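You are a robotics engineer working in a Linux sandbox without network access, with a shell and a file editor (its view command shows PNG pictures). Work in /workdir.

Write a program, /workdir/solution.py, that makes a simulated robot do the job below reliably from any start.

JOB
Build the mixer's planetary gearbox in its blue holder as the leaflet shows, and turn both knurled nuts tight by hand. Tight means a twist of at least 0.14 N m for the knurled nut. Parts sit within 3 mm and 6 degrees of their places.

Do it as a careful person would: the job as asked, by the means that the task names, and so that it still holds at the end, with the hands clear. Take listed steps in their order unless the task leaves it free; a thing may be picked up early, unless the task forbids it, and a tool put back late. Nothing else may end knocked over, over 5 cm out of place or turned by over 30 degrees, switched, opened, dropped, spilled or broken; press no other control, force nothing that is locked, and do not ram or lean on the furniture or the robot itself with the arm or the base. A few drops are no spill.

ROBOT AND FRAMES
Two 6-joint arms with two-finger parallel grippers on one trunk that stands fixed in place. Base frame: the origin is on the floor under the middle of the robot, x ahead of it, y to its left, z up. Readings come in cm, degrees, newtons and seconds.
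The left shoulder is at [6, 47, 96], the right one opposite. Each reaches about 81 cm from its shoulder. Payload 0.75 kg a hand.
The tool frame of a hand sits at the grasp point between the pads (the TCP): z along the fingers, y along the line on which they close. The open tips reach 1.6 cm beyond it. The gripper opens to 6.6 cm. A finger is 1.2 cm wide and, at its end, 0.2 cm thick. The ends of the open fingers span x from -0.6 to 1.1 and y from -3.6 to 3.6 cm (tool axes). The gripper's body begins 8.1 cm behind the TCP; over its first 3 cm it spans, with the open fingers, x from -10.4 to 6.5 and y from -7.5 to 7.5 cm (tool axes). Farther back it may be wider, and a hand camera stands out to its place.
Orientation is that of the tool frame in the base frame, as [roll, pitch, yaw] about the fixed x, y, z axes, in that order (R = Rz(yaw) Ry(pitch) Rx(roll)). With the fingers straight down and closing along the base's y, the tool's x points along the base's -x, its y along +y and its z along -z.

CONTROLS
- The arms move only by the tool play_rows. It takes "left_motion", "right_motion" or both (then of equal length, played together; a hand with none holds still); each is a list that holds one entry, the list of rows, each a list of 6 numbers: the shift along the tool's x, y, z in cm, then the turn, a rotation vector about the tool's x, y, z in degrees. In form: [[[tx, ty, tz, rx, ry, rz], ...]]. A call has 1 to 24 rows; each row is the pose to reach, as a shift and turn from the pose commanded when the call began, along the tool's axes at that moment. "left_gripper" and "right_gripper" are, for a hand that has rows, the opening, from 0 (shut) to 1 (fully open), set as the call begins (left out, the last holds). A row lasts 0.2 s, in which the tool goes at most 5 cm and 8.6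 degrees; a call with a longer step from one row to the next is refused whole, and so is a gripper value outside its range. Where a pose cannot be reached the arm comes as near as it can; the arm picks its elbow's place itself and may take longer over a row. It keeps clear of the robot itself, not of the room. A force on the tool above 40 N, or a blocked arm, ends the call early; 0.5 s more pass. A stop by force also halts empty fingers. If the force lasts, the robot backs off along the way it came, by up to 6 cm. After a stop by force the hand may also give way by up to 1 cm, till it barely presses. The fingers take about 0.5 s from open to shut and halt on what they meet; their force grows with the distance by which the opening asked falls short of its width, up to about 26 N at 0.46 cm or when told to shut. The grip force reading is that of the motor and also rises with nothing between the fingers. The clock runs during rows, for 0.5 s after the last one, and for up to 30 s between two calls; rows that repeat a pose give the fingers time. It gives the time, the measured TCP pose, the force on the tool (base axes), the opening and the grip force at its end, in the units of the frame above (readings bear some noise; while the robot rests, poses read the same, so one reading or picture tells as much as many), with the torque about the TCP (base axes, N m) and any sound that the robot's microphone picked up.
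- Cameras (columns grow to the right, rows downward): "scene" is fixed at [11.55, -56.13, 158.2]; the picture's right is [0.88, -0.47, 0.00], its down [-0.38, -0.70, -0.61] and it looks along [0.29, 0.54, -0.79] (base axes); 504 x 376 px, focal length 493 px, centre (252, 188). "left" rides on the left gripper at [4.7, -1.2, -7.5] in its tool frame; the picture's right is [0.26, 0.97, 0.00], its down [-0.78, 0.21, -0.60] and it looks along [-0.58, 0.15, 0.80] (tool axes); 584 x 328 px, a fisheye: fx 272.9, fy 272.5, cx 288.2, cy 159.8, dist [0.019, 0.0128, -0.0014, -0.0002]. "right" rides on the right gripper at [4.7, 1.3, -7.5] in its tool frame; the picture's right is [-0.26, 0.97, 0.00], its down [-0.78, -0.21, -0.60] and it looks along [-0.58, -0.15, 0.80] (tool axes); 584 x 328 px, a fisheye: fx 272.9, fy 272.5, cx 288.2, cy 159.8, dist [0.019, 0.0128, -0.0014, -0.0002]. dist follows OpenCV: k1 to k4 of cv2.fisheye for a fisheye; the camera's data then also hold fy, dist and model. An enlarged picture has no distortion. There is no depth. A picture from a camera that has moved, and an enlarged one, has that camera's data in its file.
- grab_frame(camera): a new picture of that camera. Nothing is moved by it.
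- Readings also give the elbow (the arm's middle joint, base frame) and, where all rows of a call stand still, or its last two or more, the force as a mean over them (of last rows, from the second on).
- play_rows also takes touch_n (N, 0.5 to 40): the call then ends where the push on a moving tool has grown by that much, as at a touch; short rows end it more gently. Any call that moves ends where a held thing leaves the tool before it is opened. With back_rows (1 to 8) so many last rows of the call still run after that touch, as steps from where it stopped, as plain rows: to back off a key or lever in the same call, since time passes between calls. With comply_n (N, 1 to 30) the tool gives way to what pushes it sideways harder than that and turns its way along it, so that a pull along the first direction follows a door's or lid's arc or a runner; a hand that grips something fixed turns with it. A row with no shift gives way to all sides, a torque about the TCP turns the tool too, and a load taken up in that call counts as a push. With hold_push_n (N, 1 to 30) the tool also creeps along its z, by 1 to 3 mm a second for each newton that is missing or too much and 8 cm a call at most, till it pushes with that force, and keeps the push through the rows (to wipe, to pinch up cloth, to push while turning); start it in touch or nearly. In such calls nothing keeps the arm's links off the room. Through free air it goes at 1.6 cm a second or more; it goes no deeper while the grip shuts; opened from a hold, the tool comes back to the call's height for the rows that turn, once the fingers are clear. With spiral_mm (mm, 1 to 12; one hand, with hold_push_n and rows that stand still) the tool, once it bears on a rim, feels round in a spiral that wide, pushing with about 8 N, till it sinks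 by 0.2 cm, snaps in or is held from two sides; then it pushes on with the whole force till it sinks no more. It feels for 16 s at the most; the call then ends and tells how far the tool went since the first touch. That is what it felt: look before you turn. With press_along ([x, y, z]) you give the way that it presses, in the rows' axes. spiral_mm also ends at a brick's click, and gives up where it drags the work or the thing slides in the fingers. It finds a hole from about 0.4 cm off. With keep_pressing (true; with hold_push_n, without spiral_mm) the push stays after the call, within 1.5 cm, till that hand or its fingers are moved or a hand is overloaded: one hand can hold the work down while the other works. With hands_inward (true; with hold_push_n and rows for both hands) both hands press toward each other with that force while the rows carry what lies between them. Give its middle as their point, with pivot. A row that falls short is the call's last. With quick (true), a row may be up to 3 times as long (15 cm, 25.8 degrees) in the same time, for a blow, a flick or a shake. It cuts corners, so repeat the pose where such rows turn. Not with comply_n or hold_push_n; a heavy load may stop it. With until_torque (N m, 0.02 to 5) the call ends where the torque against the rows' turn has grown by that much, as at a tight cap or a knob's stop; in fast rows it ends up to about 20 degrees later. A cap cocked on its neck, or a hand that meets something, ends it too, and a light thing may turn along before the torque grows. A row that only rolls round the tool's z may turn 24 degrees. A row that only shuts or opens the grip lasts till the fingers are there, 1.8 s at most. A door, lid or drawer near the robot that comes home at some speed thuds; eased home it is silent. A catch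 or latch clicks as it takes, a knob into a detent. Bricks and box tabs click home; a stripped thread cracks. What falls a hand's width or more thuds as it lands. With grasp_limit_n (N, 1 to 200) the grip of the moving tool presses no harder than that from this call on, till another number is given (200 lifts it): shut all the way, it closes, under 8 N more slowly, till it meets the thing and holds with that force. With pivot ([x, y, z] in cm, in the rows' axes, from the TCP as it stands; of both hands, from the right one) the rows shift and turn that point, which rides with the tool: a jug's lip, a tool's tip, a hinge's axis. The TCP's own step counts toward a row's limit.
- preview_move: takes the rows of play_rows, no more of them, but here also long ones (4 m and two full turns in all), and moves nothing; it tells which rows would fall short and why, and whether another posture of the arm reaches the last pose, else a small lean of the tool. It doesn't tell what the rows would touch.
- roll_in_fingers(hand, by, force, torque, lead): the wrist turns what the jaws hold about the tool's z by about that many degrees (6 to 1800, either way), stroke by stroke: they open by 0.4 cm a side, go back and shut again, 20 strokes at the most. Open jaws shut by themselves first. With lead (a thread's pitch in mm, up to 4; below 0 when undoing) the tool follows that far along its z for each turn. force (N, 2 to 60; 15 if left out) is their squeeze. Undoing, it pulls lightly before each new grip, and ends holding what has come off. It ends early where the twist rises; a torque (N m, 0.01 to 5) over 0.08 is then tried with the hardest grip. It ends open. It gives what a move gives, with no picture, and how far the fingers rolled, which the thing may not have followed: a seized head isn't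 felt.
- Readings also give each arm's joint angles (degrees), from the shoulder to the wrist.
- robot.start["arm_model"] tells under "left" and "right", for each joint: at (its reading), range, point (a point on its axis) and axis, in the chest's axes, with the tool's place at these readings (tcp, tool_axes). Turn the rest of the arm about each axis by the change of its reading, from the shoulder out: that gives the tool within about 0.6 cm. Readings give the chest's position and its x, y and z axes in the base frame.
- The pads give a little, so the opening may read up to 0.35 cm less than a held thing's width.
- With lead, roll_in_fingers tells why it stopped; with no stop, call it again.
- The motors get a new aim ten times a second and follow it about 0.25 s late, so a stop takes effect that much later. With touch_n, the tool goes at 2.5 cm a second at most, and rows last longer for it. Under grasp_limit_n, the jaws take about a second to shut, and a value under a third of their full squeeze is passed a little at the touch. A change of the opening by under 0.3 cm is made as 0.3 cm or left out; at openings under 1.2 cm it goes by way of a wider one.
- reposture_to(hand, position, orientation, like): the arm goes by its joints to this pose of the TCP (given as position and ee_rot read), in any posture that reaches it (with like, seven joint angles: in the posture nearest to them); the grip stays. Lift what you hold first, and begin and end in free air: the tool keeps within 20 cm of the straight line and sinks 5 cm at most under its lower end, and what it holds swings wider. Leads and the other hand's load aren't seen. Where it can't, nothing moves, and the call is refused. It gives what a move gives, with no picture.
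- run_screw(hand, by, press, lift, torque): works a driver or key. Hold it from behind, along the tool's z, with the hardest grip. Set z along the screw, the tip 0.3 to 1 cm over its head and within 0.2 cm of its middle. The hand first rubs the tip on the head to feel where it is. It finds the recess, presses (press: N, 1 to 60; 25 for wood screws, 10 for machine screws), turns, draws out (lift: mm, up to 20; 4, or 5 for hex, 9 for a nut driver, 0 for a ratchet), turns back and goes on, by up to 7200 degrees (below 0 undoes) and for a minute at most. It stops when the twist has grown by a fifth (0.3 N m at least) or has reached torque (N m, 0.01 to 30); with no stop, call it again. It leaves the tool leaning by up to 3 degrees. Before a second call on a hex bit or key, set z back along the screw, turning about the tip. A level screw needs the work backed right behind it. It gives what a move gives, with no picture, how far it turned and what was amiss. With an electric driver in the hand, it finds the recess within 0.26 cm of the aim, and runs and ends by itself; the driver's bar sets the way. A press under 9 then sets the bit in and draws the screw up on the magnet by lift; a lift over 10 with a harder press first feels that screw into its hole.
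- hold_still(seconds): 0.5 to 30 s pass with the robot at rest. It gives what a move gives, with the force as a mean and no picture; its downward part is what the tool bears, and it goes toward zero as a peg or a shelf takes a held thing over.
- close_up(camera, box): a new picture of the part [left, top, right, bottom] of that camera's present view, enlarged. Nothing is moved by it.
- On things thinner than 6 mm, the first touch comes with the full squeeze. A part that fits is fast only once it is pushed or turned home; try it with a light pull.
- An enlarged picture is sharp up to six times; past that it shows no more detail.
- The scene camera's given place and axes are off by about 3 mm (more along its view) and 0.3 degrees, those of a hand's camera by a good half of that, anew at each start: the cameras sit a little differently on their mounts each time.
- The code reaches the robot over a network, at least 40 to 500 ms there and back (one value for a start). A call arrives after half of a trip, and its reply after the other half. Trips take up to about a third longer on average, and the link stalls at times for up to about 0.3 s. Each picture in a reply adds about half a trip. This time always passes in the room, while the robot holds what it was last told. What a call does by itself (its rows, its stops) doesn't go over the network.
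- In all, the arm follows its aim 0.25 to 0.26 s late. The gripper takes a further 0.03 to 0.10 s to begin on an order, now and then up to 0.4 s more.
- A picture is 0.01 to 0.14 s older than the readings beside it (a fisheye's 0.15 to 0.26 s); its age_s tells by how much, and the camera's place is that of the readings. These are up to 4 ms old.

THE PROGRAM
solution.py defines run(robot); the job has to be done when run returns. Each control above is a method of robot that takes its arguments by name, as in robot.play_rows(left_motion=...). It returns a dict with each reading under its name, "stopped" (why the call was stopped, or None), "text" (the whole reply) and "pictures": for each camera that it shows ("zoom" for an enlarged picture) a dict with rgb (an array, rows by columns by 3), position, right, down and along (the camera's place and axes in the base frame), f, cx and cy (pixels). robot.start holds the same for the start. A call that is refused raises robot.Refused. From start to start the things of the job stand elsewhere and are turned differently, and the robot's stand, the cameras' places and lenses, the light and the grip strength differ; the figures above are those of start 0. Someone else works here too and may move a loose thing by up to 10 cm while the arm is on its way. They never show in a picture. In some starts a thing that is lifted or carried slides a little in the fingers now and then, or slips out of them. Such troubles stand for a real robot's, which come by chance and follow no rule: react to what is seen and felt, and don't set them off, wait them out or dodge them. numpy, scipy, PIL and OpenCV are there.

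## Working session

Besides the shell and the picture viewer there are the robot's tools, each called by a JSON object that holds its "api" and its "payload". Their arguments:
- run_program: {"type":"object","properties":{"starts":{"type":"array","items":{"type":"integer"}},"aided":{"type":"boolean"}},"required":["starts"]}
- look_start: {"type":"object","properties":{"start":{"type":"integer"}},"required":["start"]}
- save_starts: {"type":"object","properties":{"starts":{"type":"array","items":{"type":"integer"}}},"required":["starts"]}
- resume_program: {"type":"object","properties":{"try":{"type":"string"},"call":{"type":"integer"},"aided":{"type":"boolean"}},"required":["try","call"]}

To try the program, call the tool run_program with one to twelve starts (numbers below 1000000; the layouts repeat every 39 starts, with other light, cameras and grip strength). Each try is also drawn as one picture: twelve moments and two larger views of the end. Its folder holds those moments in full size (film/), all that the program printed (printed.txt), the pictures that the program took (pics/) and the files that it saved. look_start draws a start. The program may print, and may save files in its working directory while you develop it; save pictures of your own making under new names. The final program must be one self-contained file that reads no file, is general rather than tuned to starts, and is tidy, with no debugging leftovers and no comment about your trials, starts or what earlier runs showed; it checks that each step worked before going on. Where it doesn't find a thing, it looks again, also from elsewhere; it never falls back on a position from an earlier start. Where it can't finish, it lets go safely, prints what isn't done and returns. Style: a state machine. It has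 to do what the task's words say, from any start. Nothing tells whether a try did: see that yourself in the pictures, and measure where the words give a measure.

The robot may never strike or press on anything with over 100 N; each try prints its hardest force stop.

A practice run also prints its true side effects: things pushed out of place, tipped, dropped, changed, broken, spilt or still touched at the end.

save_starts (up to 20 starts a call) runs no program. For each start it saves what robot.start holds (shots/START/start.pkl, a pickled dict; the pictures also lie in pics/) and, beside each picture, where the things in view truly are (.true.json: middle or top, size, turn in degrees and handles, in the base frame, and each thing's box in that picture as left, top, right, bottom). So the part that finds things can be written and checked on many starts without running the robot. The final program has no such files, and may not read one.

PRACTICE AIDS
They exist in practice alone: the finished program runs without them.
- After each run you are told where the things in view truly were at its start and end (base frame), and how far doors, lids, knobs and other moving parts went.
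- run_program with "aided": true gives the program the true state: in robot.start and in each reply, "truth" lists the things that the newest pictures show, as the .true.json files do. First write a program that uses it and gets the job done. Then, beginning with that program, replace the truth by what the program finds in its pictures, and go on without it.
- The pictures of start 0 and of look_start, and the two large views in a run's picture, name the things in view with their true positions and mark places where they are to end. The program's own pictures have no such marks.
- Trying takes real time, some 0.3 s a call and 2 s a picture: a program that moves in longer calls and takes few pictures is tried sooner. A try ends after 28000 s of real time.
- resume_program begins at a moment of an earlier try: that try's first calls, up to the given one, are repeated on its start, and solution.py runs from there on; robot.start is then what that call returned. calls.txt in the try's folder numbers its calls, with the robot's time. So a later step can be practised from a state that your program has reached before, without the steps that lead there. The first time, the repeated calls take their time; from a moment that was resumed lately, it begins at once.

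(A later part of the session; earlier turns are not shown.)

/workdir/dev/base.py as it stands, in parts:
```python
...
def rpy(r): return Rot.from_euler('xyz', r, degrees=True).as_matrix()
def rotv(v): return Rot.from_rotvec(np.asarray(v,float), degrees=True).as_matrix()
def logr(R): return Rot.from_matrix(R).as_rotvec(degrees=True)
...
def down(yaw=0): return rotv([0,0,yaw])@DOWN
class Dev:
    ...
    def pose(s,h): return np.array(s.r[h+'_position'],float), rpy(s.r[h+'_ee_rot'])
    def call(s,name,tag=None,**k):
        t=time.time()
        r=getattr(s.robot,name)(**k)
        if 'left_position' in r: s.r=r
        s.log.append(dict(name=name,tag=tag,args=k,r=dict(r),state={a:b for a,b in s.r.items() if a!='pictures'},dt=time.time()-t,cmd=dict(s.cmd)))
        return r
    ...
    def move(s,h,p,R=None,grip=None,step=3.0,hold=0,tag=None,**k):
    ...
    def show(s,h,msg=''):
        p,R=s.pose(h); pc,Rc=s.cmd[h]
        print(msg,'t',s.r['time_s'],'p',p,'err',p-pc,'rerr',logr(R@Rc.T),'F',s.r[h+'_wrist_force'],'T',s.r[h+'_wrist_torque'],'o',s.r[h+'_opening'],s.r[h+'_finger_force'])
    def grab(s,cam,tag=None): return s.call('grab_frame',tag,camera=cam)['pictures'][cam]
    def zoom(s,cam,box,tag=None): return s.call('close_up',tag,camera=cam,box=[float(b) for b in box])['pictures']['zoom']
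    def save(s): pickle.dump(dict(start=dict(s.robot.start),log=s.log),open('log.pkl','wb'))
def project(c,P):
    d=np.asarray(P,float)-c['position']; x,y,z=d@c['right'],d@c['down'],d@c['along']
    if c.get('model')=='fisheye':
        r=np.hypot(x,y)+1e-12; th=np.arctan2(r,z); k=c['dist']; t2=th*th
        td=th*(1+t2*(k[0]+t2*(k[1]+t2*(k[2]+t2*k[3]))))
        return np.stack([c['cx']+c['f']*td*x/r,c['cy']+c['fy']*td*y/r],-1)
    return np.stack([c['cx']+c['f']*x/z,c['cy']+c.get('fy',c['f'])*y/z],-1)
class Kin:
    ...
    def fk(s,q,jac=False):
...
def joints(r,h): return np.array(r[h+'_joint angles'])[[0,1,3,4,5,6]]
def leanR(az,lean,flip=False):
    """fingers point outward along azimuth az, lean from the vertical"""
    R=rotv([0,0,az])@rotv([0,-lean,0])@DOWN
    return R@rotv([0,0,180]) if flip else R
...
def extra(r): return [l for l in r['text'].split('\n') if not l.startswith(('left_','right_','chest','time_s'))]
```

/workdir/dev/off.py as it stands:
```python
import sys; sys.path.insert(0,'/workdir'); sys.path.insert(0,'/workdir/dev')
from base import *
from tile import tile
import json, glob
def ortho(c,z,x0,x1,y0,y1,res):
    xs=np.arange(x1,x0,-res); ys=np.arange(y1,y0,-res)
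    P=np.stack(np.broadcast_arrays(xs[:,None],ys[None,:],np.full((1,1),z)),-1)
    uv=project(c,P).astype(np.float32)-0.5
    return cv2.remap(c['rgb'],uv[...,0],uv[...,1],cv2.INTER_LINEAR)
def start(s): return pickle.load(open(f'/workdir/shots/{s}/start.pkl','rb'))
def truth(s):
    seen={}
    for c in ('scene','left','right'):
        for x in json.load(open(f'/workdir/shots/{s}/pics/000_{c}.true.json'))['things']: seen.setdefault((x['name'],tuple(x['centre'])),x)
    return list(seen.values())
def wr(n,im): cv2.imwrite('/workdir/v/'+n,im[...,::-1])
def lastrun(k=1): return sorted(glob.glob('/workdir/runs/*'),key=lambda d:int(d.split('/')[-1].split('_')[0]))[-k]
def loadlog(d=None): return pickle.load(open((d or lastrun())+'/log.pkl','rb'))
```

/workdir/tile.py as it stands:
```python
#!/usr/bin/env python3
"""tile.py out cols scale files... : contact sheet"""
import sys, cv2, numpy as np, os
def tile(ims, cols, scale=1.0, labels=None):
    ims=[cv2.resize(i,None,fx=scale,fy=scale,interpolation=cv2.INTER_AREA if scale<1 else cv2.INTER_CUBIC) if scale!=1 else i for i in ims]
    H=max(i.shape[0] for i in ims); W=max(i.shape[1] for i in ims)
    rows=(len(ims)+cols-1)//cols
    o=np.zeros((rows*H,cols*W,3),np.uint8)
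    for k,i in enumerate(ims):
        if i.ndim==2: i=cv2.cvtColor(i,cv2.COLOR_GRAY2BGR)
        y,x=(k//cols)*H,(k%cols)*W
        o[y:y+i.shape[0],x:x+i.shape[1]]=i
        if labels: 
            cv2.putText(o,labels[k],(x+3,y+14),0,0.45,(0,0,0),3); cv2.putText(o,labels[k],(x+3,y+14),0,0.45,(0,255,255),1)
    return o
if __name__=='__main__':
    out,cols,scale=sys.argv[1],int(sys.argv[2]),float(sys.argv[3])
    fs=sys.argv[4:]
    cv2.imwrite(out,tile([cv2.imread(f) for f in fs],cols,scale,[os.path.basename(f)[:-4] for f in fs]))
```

View /workdir/v/a.png

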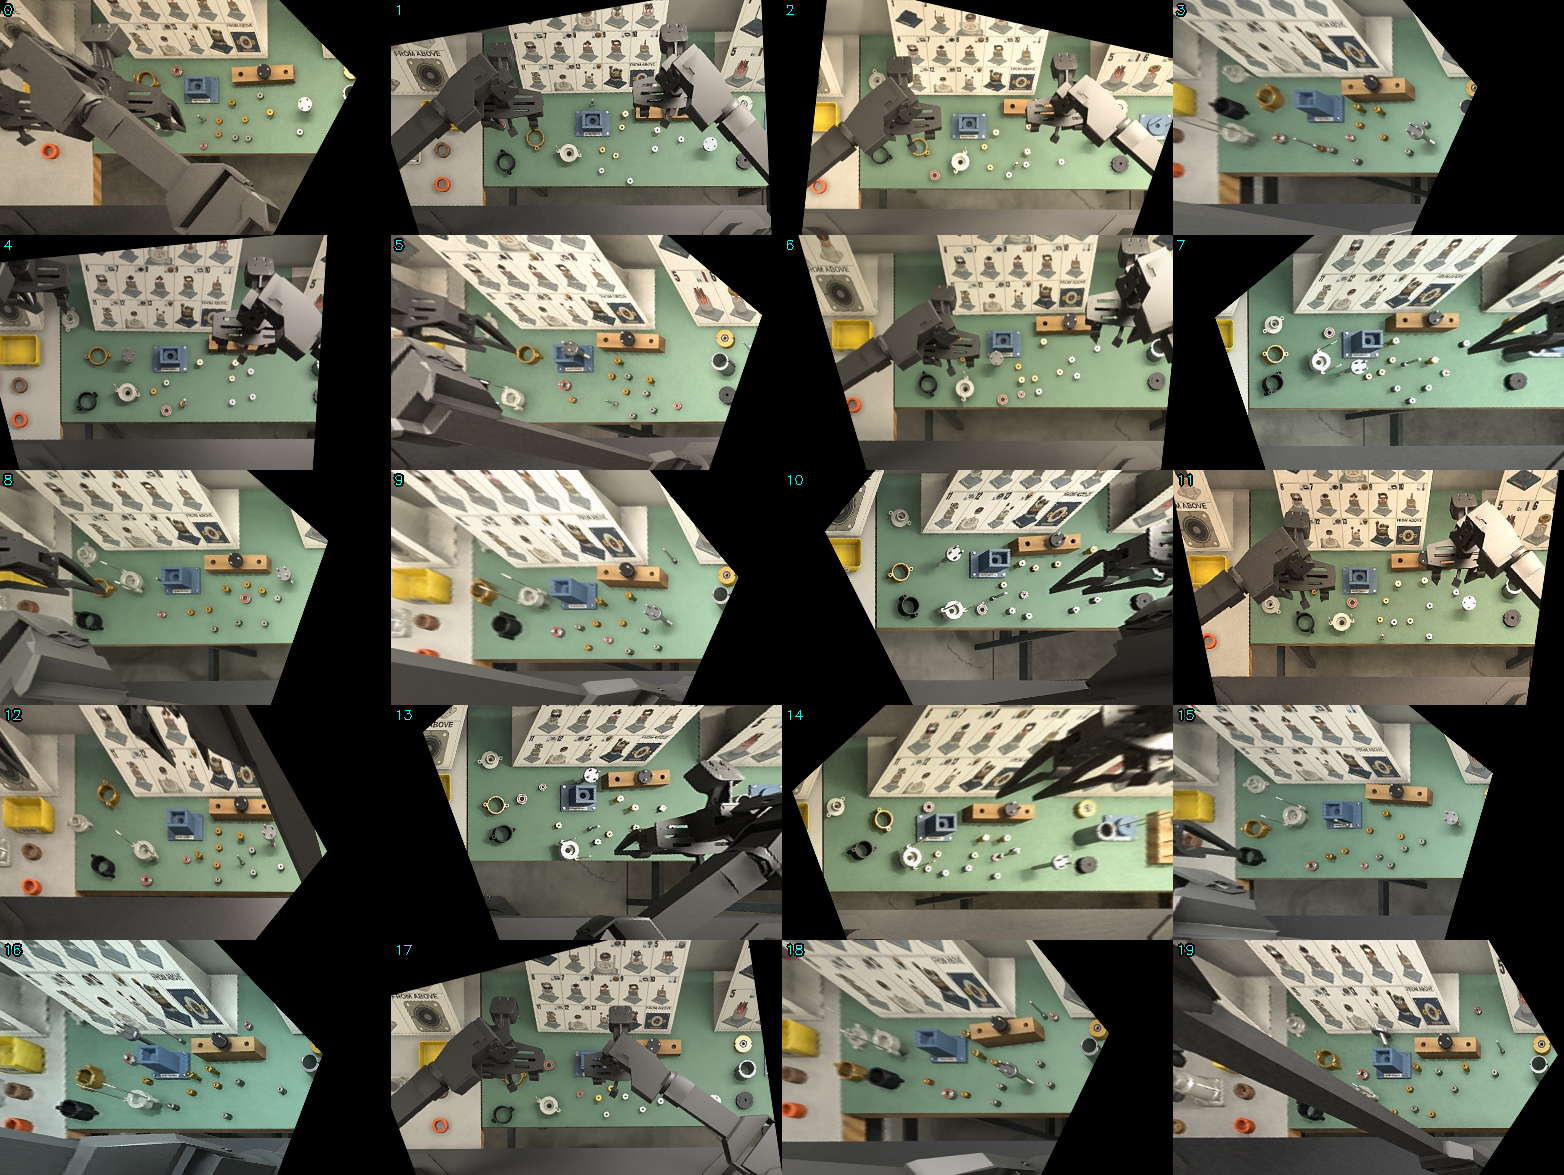

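```bash
cd /workdir; cat >> dev/base.py <<'E'
def ik_closed(K,h,p,R):
    """elbow-up, wrist not flipped; returns q or None"""
    sg=-1 if h=='left' else 1
    sh=K.pt[1]; w=np.asarray(p)-20.0*R[:,2]-sh
    az=np.degrees(np.arctan2(w[1],w[0])); r=np.hypot(w[0],w[1]); D=np.hypot(r,w[2])
    a,b=30.59,30.0
    if D>a+b-0.02: return None
    el=180-np.degrees(np.arccos((a*a+b*b-D*D)/(2*a*b)))
    up=np.degrees(np.arctan2(r,w[2])-np.arccos((a*a+D*D-b*b)/(2*a*D)))
    q=np.array([sg*az,up-11.23,el+11.23,0,0,0.])
    F=rotv([0,0,az])@rotv([0,q[1]+q[2],0])
    M=F.T@R
    e=Rot.from_matrix(M).as_euler('ZYZ',degrees=True)
    if abs(e[0])>90: e=np.array([(e[0]+360)%360-180,-e[1],(e[2]+360)%360-180])
    q[3:]=[sg*e[0],e[1],sg*e[2]]
    return q
def jmove(d,h,p,R,grip=None,step=3.0,turn=7.0,tag=None,hold=0):
    K=d.K[h]; p0,R0=d.cmd[h]
    q0=ik_closed(K,h,p0,R0); q1=ik_closed(K,h,p,R)
    assert q1 is not None,('reach',p)
    n=1
    while True:
        T=[(p0,R0)]+[K.fk(q0+(q1-q0)*(i+1)/n) for i in range(n-1)]+[(np.array(p,float),R)]
        m=max(max(np.linalg.norm(a[0]-b[0])/step,np.linalg.norm(logr(a[1].T@b[1]))/turn) for a,b in zip(T,T[1:]))
        if m<=1: break
        n=int(n*m)+1
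    T=T[1:]+[T[-1]]*hold
    while T:
        C,T=T[:20],T[20:]; p0,R0=d.cmd[h]
        a={h+'_motion':[[[*map(float,R0.T@(pp-p0)),*map(float,logr(R0.T@RR))] for pp,RR in C]]}
        if grip is not None: a[h+'_gripper']=grip
        d.cmd[h]=C[-1]
        r=d.call('play_rows',tag,**a)
        e=[x for x in extra(r) if 'joints allow' not in x]
        if e or r['stopped']: print('!!',r['stopped'],e)
    return r
def dev(robot):
    d=Dev(robot); d.K={h:Kin(robot.start,h) for h in ('left','right')}; return d
E
python3 - <<'E'
import sys; sys.path.insert(0,'dev')
from off import *
D=loadlog('runs/004_start0')
for h in ('left','right'):
    K=Kin(D['start'],h)
    for l in D['log'][0:2]+D['log'][30:31]:
        r=l['state']; q=joints(r,h); p,R=K.fk(q)
        print(h,p-r[h+'_position'],logr(R@rpy(r[h+'_ee_rot']).T),q,ik_closed(K,h,r[h+'_position'],rpy(r[h+'_ee_rot'])))
    q=np.array([30,20,70,25,50,-40.]); print(ik_closed(K,h,*K.fk(q)))
E
```

```text
left [-0.014 -0.006  0.061] [-0.094 -0.038 -0.029] [ 23.4 -11.7 105.3   0.5  86.3  23.3] [ 23.446 -11.662 105.331   0.408  86.264  23.42 ]
left [-0.021  0.003  0.019] [-0.015  0.046 -0.029] [ 23.4 -11.7 105.4   0.5  86.4  23.3] [ 23.43  -11.719 105.407   0.447  86.337  23.402]
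left [-0.03   0.03   0.007] [ 0.025  0.038 -0.03 ] [ 23.4 -12.  105.7   0.5  86.5  23.3] [ 23.445 -11.99  105.656   0.487  86.45   23.416]
[ 29.988  19.923  70.114  25.062  49.94  -40.022]
right [-0.041  0.057  0.033] [ 0.007  0.021 -0.045] [50.8  9.8 79.4  0.2 91.6 50.5] [50.726  9.737 79.511  0.144 91.52  50.426]
right [ 0.012 -0.001 -0.019] [0.032 0.069 0.014] [ 47.4  59.4  13.4   0.2 107.6  47.5] None
right [ 0.048 -0.003 -0.026] [ 0.002  0.04  -0.032] [ 47.3  53.   27.6   0.1 100.3  47.4] [ 47.356  52.74   28.006   0.037 100.101  47.459]
[ 29.98   19.944  70.083  25.063  49.952 -40.013]
```

```bash
cd /workdir; cat > dev/e2.py <<'E'
def run(robot):
    d=dev(robot)
    try:
        sc=robot.start['pictures']['scene']
        d.move('left',[30,45,108],down())
        h='right'
        P=np.array([36,3,120.])
        v=P-sc['position']; v/=np.linalg.norm(v)
        z=np.array([0.3,0.95,0]); z-=v*(z@v); z/=np.linalg.norm(z)
        w=np.cross(z,v)
        for name,x in (('a',v),('b',w),('c',-w)):
            R=np.stack([x,np.cross(z,x),z],1)
            print(name,ik_closed(d.K[h],h,P,R))
            r=jmove(d,h,P,R)
            d.show(h,name); print(joints(d.r,h))
            for g in (1,0.0) if name=='a' else (0.0,):
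                d.move(h,P,R,grip=g,hold=3)
                u=project(sc,P-7*z); d.zoom('scene',[u[0]-130,u[1]-100,u[0]+130,u[1]+100],f'{name}{g}')
                u=project(sc,P-3*z); d.zoom('scene',[u[0]-60,u[1]-45,u[0]+60,u[1]+45],f'{name}{g}z')
                if name=='a': d.grab(h,f'h{g}')
    finally: d.save()
E
cat dev/base.py dev/e2.py > solution.py
```

```text
(no output)
```

{"api": "run_program", "payload": {"starts": [1]}}

```text
start 1: the program crashed; ended at 10 s after 5 calls; force stops 0; side effects: none; picture: runs/006_start1/film.png
truly, at the start (base frame, cm): gearbox housing middle [35.1, 2.9, 77.8], turned -102.0 degrees; large ball bearing middle [44.6, 24.8, 74.4], turned -134.0 degrees; output carrier middle [37.1, -40.6, 77.0], turned 153.0 degrees; black planet carrier middle [48.2, -28.5, 77.3], turned -90.0 degrees; motor pinion middle [51.2, -4.5, 75.9], turned 167.0 degrees; steel planet gear middle [29.9, -7.4, 74.6], turned -117.0 degrees; steel planet gear middle [36.7, -24.3, 74.6], turned 77.0 degrees; steel planet gear middle [39.8, -32.7, 74.6], turned -87.0 degrees; steel planet gear middle [26.6, -16.4, 74.6], turned -68.0 degrees; bronze planet gear middle [36.6, -7.6, 74.5], turned 61.0 degrees; bronze planet gear middle [34.7, -11.9, 74.5], turned -2.0 degrees; bronze planet gear middle [43.7, -13.8, 74.5], turned 20.0 degrees; tall black ring gear middle [32.6, 23.1, 75.0], turned -164.0 degrees; short bronze ring gear middle [40.2, 13.6, 74.7], turned -173.0 degrees; gearbox end cover middle [53.7, 24.8, 74.8], turned 125.0 degrees; small ball bearing middle [58.0, -35.4, 74.4], turned 52.0 degrees
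truly, at the end (base frame, cm): gearbox housing middle [35.1, 2.9, 77.8], turned -102.0 degrees; large ball bearing middle [44.6, 24.8, 74.4], turned -134.0 degrees; output carrier middle [37.1, -40.6, 77.0], turned 153.0 degrees; black planet carrier middle [48.2, -28.5, 77.3], turned -90.0 degrees; steel planet gear middle [29.9, -7.4, 74.6], turned -117.0 degrees; steel planet gear middle [36.7, -24.3, 74.6], turned 77.0 degrees; steel planet gear middle [39.8, -32.7, 74.6], turned -87.0 degrees; steel planet gear middle [26.6, -16.4, 74.6], turned -68.0 degrees; bronze planet gear middle [36.6, -7.6, 74.5], turned 61.0 degrees; bronze planet gear middle [34.7, -11.9, 74.5], turned -2.0 degrees; bronze planet gear middle [43.7, -13.8, 74.5], turned 20.0 degrees; tall black ring gear middle [32.6, 23.1, 75.0], turned -164.0 degrees; short bronze ring gear middle [40.2, 13.6, 74.7], turned -173.0 degrees; gearbox end cover middle [53.7, 24.8, 74.8], turned 125.0 degrees; small ball bearing middle [58.0, -35.4, 74.4], turned 52.0 degrees; knurled nut middle [42.4, -25.0, 74.9], turned 1.0 degrees
a [ 49.64   12.211  95.718 -43.346 -43.902  18.109]
a t 8.6 p [ 35.83   2.84 120.44] err [-0.17 -0.16  0.44] rerr [-0.048 -0.553 -0.259] F [-0.1, 0.0, 1.8] T [-0.12, 0.12, -0.17] o 6.61 0.0
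[ 49.7  11.5  95.8 -43.6 -43.3  17.9]
Traceback (most recent call last):
  File "solution.py", line 147, in run
    u=project(sc,P-7*z); d.zoom('scene',[u[0]-130,u[1]-100,u[0]+130,u[1]+100],f'{name}{g}')
                         ~~~~~~^^^^^^^^^^^^^^^^^^^^^^^^^^^^^^^^^^^^^^^^^^^^^^^^^^^^^^^^^^^^
  File "solution.py", line 44, in zoom
    def zoom(s,cam,box,tag=None): return s.call('close_up',tag,camera=cam,box=[float(b) for b in box])['pictures']['zoom']
                                         ~~~~~~^^^^^^^^^^^^^^^^^^^^^^^^^^^^^^^^^^^^^^^^^^^^^^^^^^^^^^^
  File "solution.py", line 17, in call
    r=getattr(s.robot,name)(**k)
Refused: -9.304080956921197 is not a number from 0 to 376
```

```bash
cd /workdir; rm v/a.png; python3 - <<'E'
import sys; sys.path.insert(0,'dev')
from off import *
L=loadlog()['log']
P=[(l['tag'],list(l['r']['pictures'].values())[0]['rgb']) for l in L if l['r']['pictures']]
P=[p for p in P if p[0]!='h1']
wr('a.png',tile([(255*(p[1]/255.)**.6).astype(np.uint8) for p in P],3,1,[p[0] for p in P]))
E
```

```text
Traceback (most recent call last):
  File "<stdin>", line 6, in <module>
  File "/workdir/tile.py", line 6, in tile
    H=max(i.shape[0] for i in ims); W=max(i.shape[1] for i in ims)
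ValueError: max() iterable argument is empty
```

View /workdir/v/a.png

```text
The path /workdir/v/a.png does not exist. Please provide a valid path.
```

```bash
cd /workdir; python3 - <<'E'
s=open('dev/base.py').read()
s=s.replace("""    def zoom(s,cam,box,tag=None): return""","""    def zoom(s,cam,box,tag=None):
        W,H=(504,376) if cam=='scene' else (584,328)
        box=np.clip(box,0,[W,H,W,H])
        return""")
open('dev/base.py','w').write(s)
E
sed -i 's/P=np.array(\[36,3,120.\])/P=np.array([30,3,118.])/' dev/e2.py; cat dev/base.py dev/e2.py > solution.py
```

```text
(no output)
```

{"api": "run_program", "payload": {"starts": [1]}}

```text
start 1: the program ran to its end; ended at 24 s after 19 calls; force stops 0; side effects: none; picture: runs/007_start1/film.png
truly, at the start (base frame, cm): gearbox housing middle [35.1, 2.9, 77.8], turned -102.0 degrees; large ball bearing middle [44.6, 24.8, 74.4], turned -134.0 degrees; output carrier middle [37.1, -40.6, 77.0], turned 153.0 degrees; black planet carrier middle [48.2, -28.5, 77.3], turned -90.0 degrees; motor pinion middle [51.2, -4.5, 75.9], turned 167.0 degrees; steel planet gear middle [29.9, -7.4, 74.6], turned -117.0 degrees; steel planet gear middle [36.7, -24.3, 74.6], turned 77.0 degrees; steel planet gear middle [39.8, -32.7, 74.6], turned -87.0 degrees; steel planet gear middle [26.6, -16.4, 74.6], turned -68.0 degrees; bronze planet gear middle [36.6, -7.6, 74.5], turned 61.0 degrees; bronze planet gear middle [34.7, -11.9, 74.5], turned -2.0 degrees; bronze planet gear middle [43.7, -13.8, 74.5], turned 20.0 degrees; tall black ring gear middle [32.6, 23.1, 75.0], turned -164.0 degrees; short bronze ring gear middle [40.2, 13.6, 74.7], turned -173.0 degrees; gearbox end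 cover middle [53.7, 24.8, 74.8], turned 125.0 degrees; small ball bearing middle [58.0, -35.4, 74.4], turned 52.0 degrees
truly, at the end (base frame, cm): gearbox housing middle [35.1, 2.9, 77.8], turned -102.0 degrees; large ball bearing middle [44.6, 24.8, 74.4], turned -134.0 degrees; output carrier middle [37.1, -40.6, 77.0], turned 153.0 degrees; black planet carrier middle [48.2, -28.5, 77.3], turned -90.0 degrees; motor pinion middle [51.2, -4.5, 75.9], turned 167.0 degrees; steel planet gear middle [29.9, -7.4, 74.6], turned -117.0 degrees; steel planet gear middle [36.7, -24.3, 74.6], turned 77.0 degrees; steel planet gear middle [39.8, -32.7, 74.6], turned -87.0 degrees; steel planet gear middle [26.6, -16.4, 74.6], turned -68.0 degrees; bronze planet gear middle [36.6, -7.6, 74.5], turned 61.0 degrees; bronze planet gear middle [34.7, -11.9, 74.5], turned -2.0 degrees; bronze planet gear middle [43.7, -13.8, 74.5], turned 20.0 degrees; tall black ring gear middle [32.6, 23.1, 75.0], turned -164.0 degrees; short bronze ring gear middle [40.2, 13.6, 74.7], turned -173.0 degrees; gearbox end cover middle [53.7, 24.8, 74.8], turned 125.0 degrees; small ball bearing middle [58.0, -35.4, 74.4], turned 52.0 degrees
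a [ 57.623   6.521 107.12  -28.861 -42.363   8.358]
a t 7.5 p [ 29.94   2.87 118.44] err [-0.06 -0.13  0.44] rerr [-0.182 -0.889  0.022] F [1.3, 0.1, 3.3] T [-0.13, -0.02, -0.03] o 6.61 0.0
[ 57.5   6.  106.8 -29.8 -41.8   8.4]
b [ 57.623   6.521 107.12  -28.861 -42.363  98.358]
b t 14.6 p [ 29.89   2.97 118.02] err [-0.11 -0.03  0.02] rerr [-0.368 -0.533  0.062] F [-1.8, -3.5, 1.7] T [-0.13, 0.02, -0.04] o 0.0 22.0
[ 57.6   6.4 107.1 -29.5 -42.1  98.3]
c [ 57.623   6.521 107.12  -28.861 -42.363 -81.642]
c t 22.4 p [ 29.88   2.99 117.87] err [-0.12 -0.01 -0.13] rerr [-0.518 -0.381  0.199] F [-0.4, -1.3, -0.1] T [0.1, -0.1, 0.09] o 0.0 22.3
[ 57.6   6.4 107.1 -29.6 -42.1 -81.6]
```

```bash
cd /workdir; python3 - <<'E'
import sys; sys.path.insert(0,'dev')
from off import *
L=loadlog()['log']
P=[(l['tag'],list(l['r']['pictures'].values())[0]['rgb']) for l in L if l['r']['pictures']]
P=[p for p in P if p[0]!='h1']
wr('a.png',tile([(255*(p[1]/255.)**.6).astype(np.uint8) for p in P],3,1,[p[0] for p in P]))
E
```

```text
(no output)
```

View /workdir/v/a.png

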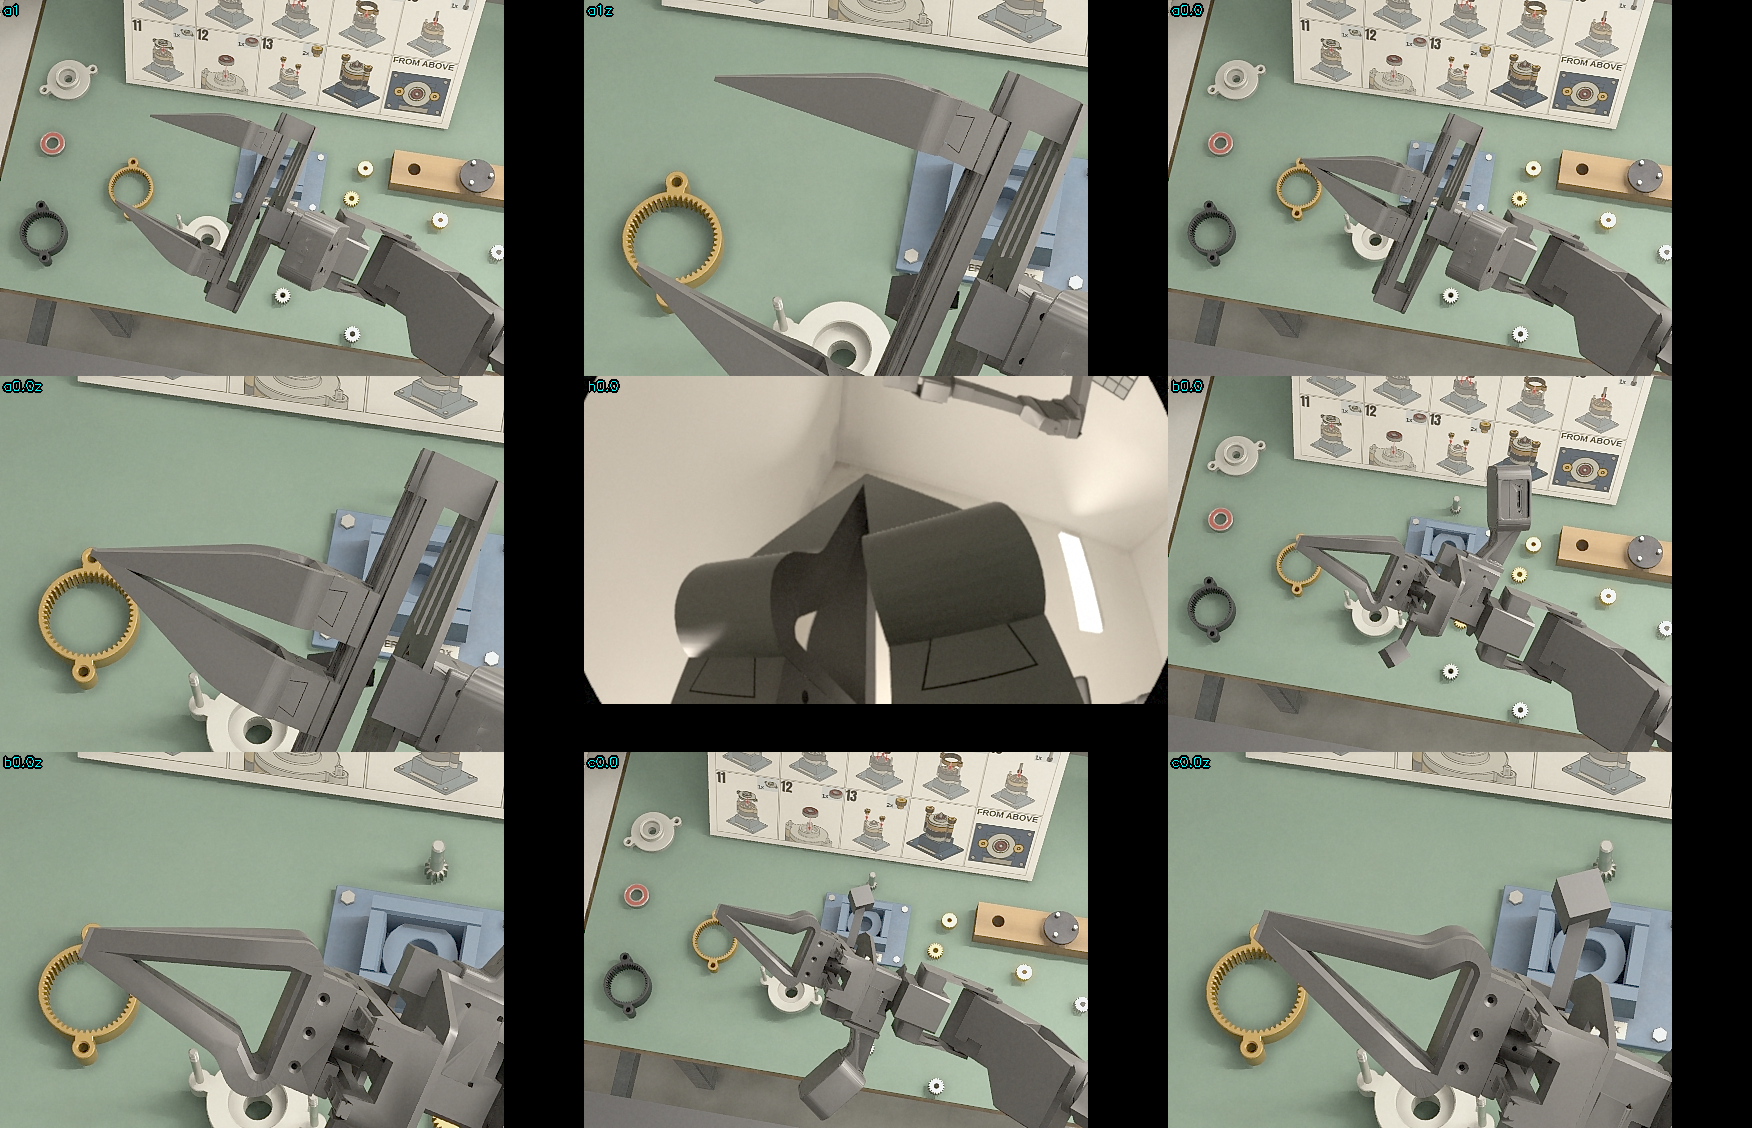

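```bash
cd /workdir; cat >> dev/off.py <<'E'
def planeview(c,O,U,V,u0,u1,v0,v1,res,grid=1.0,gamma=1.0):
    us=np.arange(u0,u1,res); vs=np.arange(v1,v0,-res)
    P=np.asarray(O)+us[None,:,None]*np.asarray(U)+vs[:,None,None]*np.asarray(V)
    uv=project(c,P).astype(np.float32)-0.5
    im=cv2.remap(c['rgb'],uv[...,0],uv[...,1],cv2.INTER_CUBIC)
    im=(255*(im/255.)**gamma).astype(np.uint8)
    if grid:
        o=im.copy()
        for u in np.arange(np.ceil(u0/grid),u1/grid)*grid:
            x=int(round((u-u0)/res)); cv2.line(o,(x,0),(x,len(vs)),(255,0,0) if abs(u)<1e-6 else (0,0,255),1); cv2.putText(im,'%g'%round(u,2),(x+1,12),0,.4,(255,255,0))
        for v in np.arange(np.ceil(v0/grid),v1/grid)*grid:
            y=int(round((v1-v)/res)); cv2.line(o,(0,y),(len(us),y),(255,0,0) if abs(v)<1e-6 else (0,0,255),1); cv2.putText(im,'%g'%round(v,2),(0,y-1),0,.4,(255,255,0))
        im=cv2.addWeighted(im,.7,o,.3,0)
    return im
def pics(L): return {l['tag']:(list(l['r']['pictures'].values())[0],l['state']) for l in L if l['r']['pictures']}
def spose(st,h): return np.array(st[h+'_position']),rpy(st[h+'_ee_rot'])
E
python3 - <<'E'
import sys; sys.path.insert(0,'dev')
from off import *
P=pics(loadlog()['log'])
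ims=[]
for t,ax,rg,res in (('b0.0z',0,(-9,3,-4,5),.016),('a0.0z',1,(-9,3,-4.5,4.5),.016),('b0.0',0,(-22,3,-12,8),.0333),('a1',1,(-22,3,-10,10),.0333)):
    c,st=P[t]; p,R=spose(st,'right')
    ims.append(planeview(c,p,R[:,2],R[:,ax],*rg,res,1 if res<.02 else 2,.6))
wr('a.png',tile(ims,2))
E
```

```text
(no output)
```

View /workdir/v/a.png

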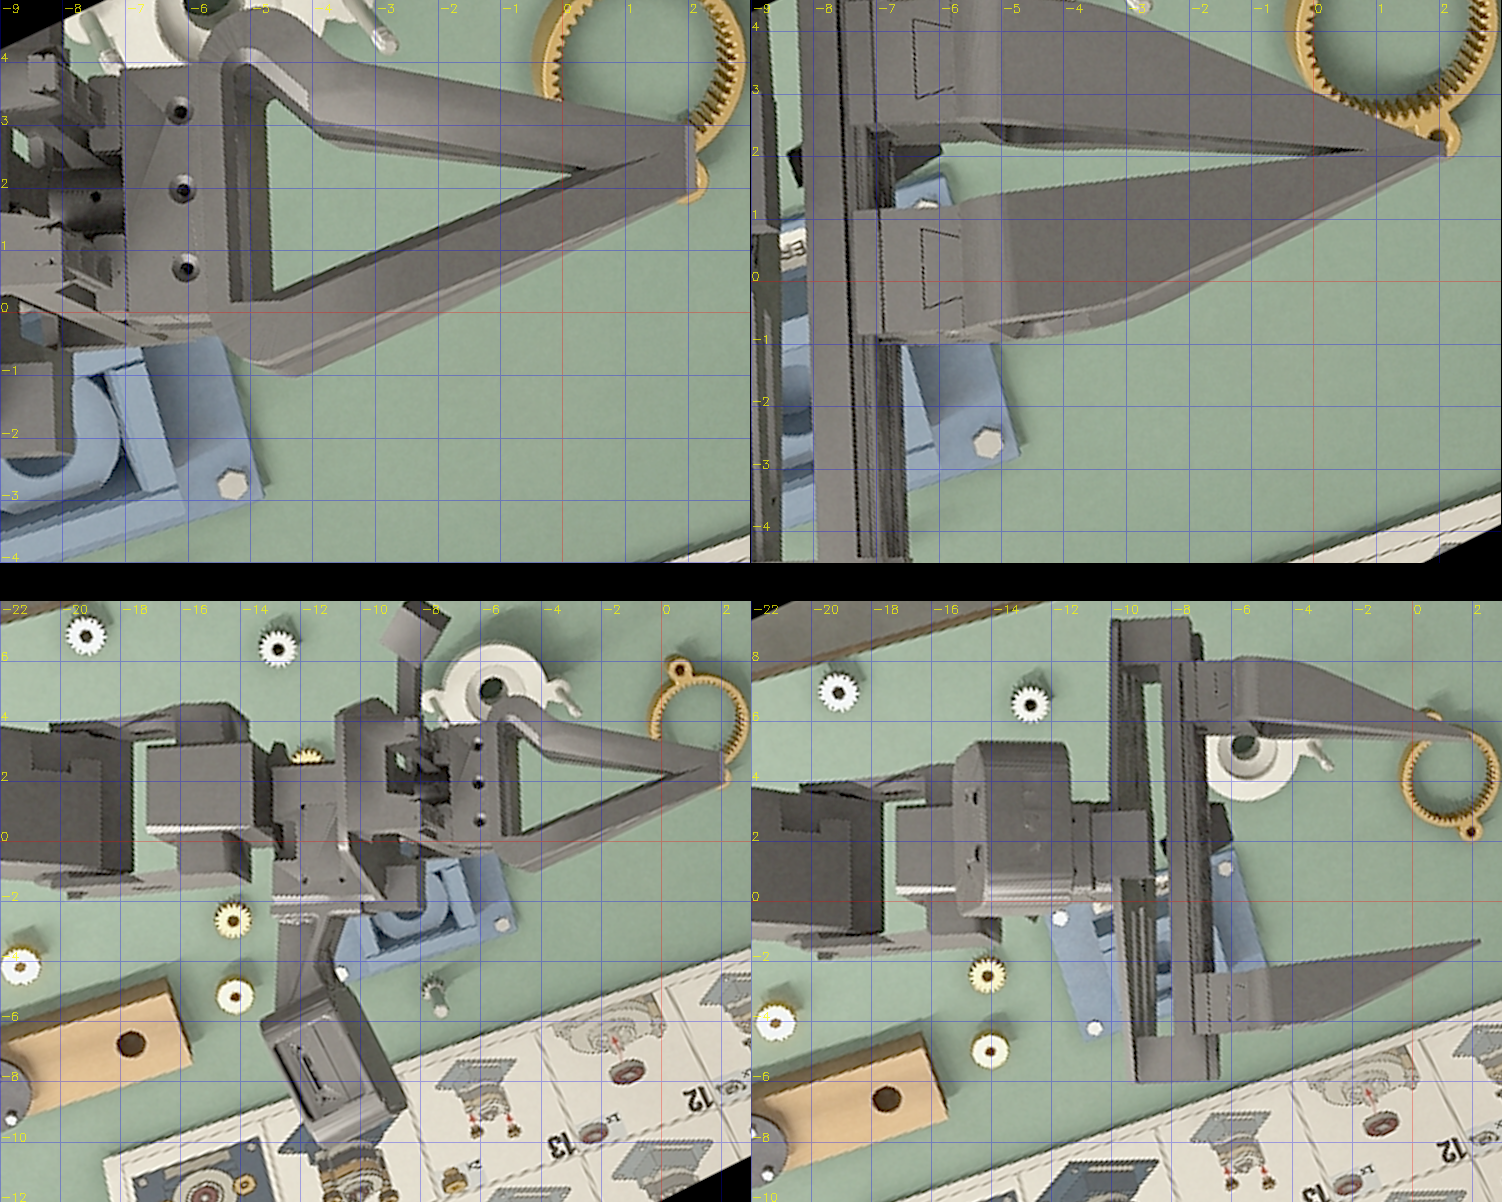

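```bash
cd /workdir; cat >> dev/base.py <<'E'
CAMP={'left':np.array([4.7,-1.2,-7.5]),'right':np.array([4.7,1.3,-7.5])}
def camof(d,h):
    c0=d.robot.start['pictures'][h]; p0,R0=np.array(d.robot.start[h+'_position']),rpy(d.robot.start[h+'_ee_rot'])
    p,R=d.pose(h); M=R@R0.T; c={k:v for k,v in c0.items() if k!='rgb'}
    c['position']=p+M@(c0['position']-p0)
    for k in ('right','down','along'): c[k]=M@c0[k]
    return c
def lookpose(h,T,az,lean,flip,dist):
    R=leanR(az,lean,flip); v=np.array([0.25,0,1.6])-CAMP[h]; v/=np.linalg.norm(v)
    return np.asarray(T)-R@(CAMP[h]+v*dist),R
def radial(h,T): return np.degrees(np.arctan2(T[1]-(47 if h=='left' else -47),T[0]-6))
def zoomat(d,h,T,half,tag):
    u=project(camof(d,h),T); return d.zoom(h,[u[0]-half,u[1]-half,u[0]+half,u[1]+half],tag)
E
cat > dev/e3.py <<'E'
def run(robot):
    d=dev(robot); rng=np.random.default_rng(0)
    try:
        sc=robot.start['pictures']['scene']
        park={'left':[25,50,105],'right':[25,-55,105]}
        for h in park: jmove(d,h,park[h],down())
        tr=robot.start['truth']; bpc=[t for t in tr if t['name']=='black planet carrier'][0]
        H=np.array([44.9,-2.8,76.5])
        u=project(sc,H); d.zoom('scene',[u[0]-42,u[1]-31,u[0]+42,u[1]+31],'sc_holder'); d.grab('scene','sc')
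        for h in park:
            i=0
            for flip in (False,True):
                for k in range(11):
                    for _ in range(1000):
                        az=radial(h,H)+rng.uniform(-45,45); lean=rng.uniform(10,45); dist=rng.uniform(18,30)
                        T=H+np.r_[rng.uniform(-12,3),rng.uniform(-18,18),0]*(k>5)
                        p,R=lookpose(h,T,az,lean,flip,dist); q=ik_closed(d.K[h],h,p,R)
                        if q is not None and q[2]>40 and 86<p[2] and p[0]<47 and abs(q[5])<170 and (p+R@[-12,0,-12])[2]>94 and abs(q[4])>15: break
                    jmove(d,h,p,R)
                    if k>5: d.grab(h,f'{h}{i}f')
                    zoomat(d,h,H,1900/dist,f'{h}{i}'); i+=1
                jmove(d,h,park[h],down())
    finally: d.save()
E
cat dev/base.py dev/e3.py > solution.py; sed -i "s/        tr=robot.start\['truth'\].*//" solution.py
```

```text
(no output)
```

{"api": "run_program", "payload": {"starts": [1]}}

```text
start 1: the program ran to its end; ended at 238 s after 145 calls; force stops 0; side effects: none; picture: runs/008_start1/film.png
truly, at the start (base frame, cm): gearbox housing middle [35.1, 2.9, 77.8], turned -102.0 degrees; large ball bearing middle [44.6, 24.8, 74.4], turned -134.0 degrees; output carrier middle [37.1, -40.6, 77.0], turned 153.0 degrees; black planet carrier middle [48.2, -28.5, 77.3], turned -90.0 degrees; motor pinion middle [51.2, -4.5, 75.9], turned 167.0 degrees; steel planet gear middle [29.9, -7.4, 74.6], turned -117.0 degrees; steel planet gear middle [36.7, -24.3, 74.6], turned 77.0 degrees; steel planet gear middle [39.8, -32.7, 74.6], turned -87.0 degrees; steel planet gear middle [26.6, -16.4, 74.6], turned -68.0 degrees; bronze planet gear middle [36.6, -7.6, 74.5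], turned 61.0 degrees; bronze planet gear middle [34.7, -11.9, 74.5], turned -2.0 degrees; bronze planet gear middle [43.7, -13.8, 74.5], turned 20.0 degrees; tall black ring gear middle [32.6, 23.1, 75.0], turned -164.0 degrees; short bronze ring gear middle [40.2, 13.6, 74.7], turned -173.0 degrees; gearbox end cover middle [53.7, 24.8, 74.8], turned 125.0 degrees; small ball bearing middle [58.0, -35.4, 74.4], turned 52.0 degrees
truly, at the end (base frame, cm): gearbox housing middle [35.1, 2.9, 77.8], turned -102.0 degrees; large ball bearing middle [44.6, 24.8, 74.4], turned -134.0 degrees; output carrier middle [37.1, -40.6, 77.0], turned 153.0 degrees; black planet carrier middle [48.2, -28.5, 77.3], turned -90.0 degrees; motor pinion middle [51.2, -4.5, 75.9], turned 167.0 degrees; steel planet gear middle [29.9, -7.4, 74.6], turned -117.0 degrees; steel planet gear middle [36.7, -24.3, 74.6], turned 77.0 degrees; steel planet gear middle [39.8, -32.7, 74.6], turned -87.0 degrees; steel planet gear middle [26.6, -16.4, 74.6], turned -68.0 degrees; bronze planet gear middle [36.6, -7.6, 74.5], turned 61.0 degrees; bronze planet gear middle [34.7, -11.9, 74.5], turned -2.0 degrees; bronze planet gear middle [43.7, -13.8, 74.5], turned 20.0 degrees; tall black ring gear middle [32.6, 23.1, 75.0], turned -164.0 degrees; short bronze ring gear middle [40.2, 13.6, 74.7], turned -173.0 degrees; gearbox end cover middle [53.7, 24.8, 74.8], turned 125.0 degrees; small ball bearing middle [58.0, -35.4, 74.4], turned 52.0 degrees
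```

```bash
cd /workdir; rm v/a.png; python3 - <<'E'
import sys; sys.path.insert(0,'dev')
from off import *
P=pics(loadlog()['log'])
K=[k for k in P if k[-1]!='f' and k[0] in 'lr']
wr('a.png',tile([P[k][0]['rgb'] for k in K],9,.29,K))
E
```

```text
(no output)
```

View /workdir/v/a.png

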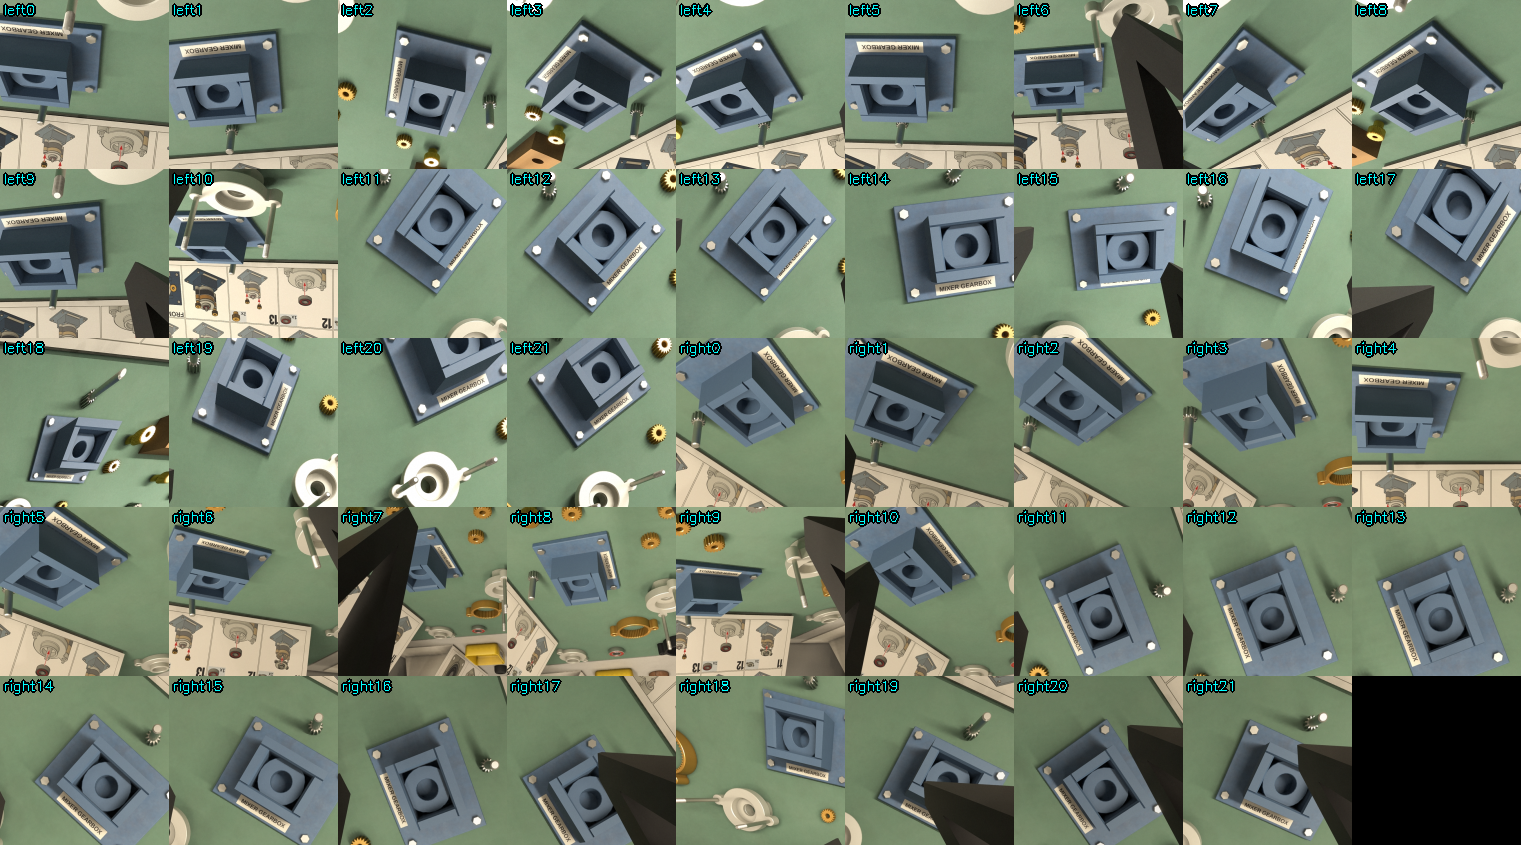

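```bash
cd /workdir; python3 - <<'E'
import sys; sys.path.insert(0,'dev')
from off import *
P=pics(loadlog()['log'])
c=P['sc_holder'][0]
ims=[planeview(c,[44.5,-3,z],[0,-1,0],[1,0,0],-6.2,6.2,-5,5,.0165,1,.7) for z in (74.6,78)]
g=lambda k:cv2.resize((255*(P[k][0]['rgb']/255.)**.7).astype(np.uint8),None,fx=1.28,fy=1.28,interpolation=cv2.INTER_CUBIC)[:620]
wr('a.png',tile(ims+[g('left14'),g('left3')],2))
E
```

```text
(no output)
```

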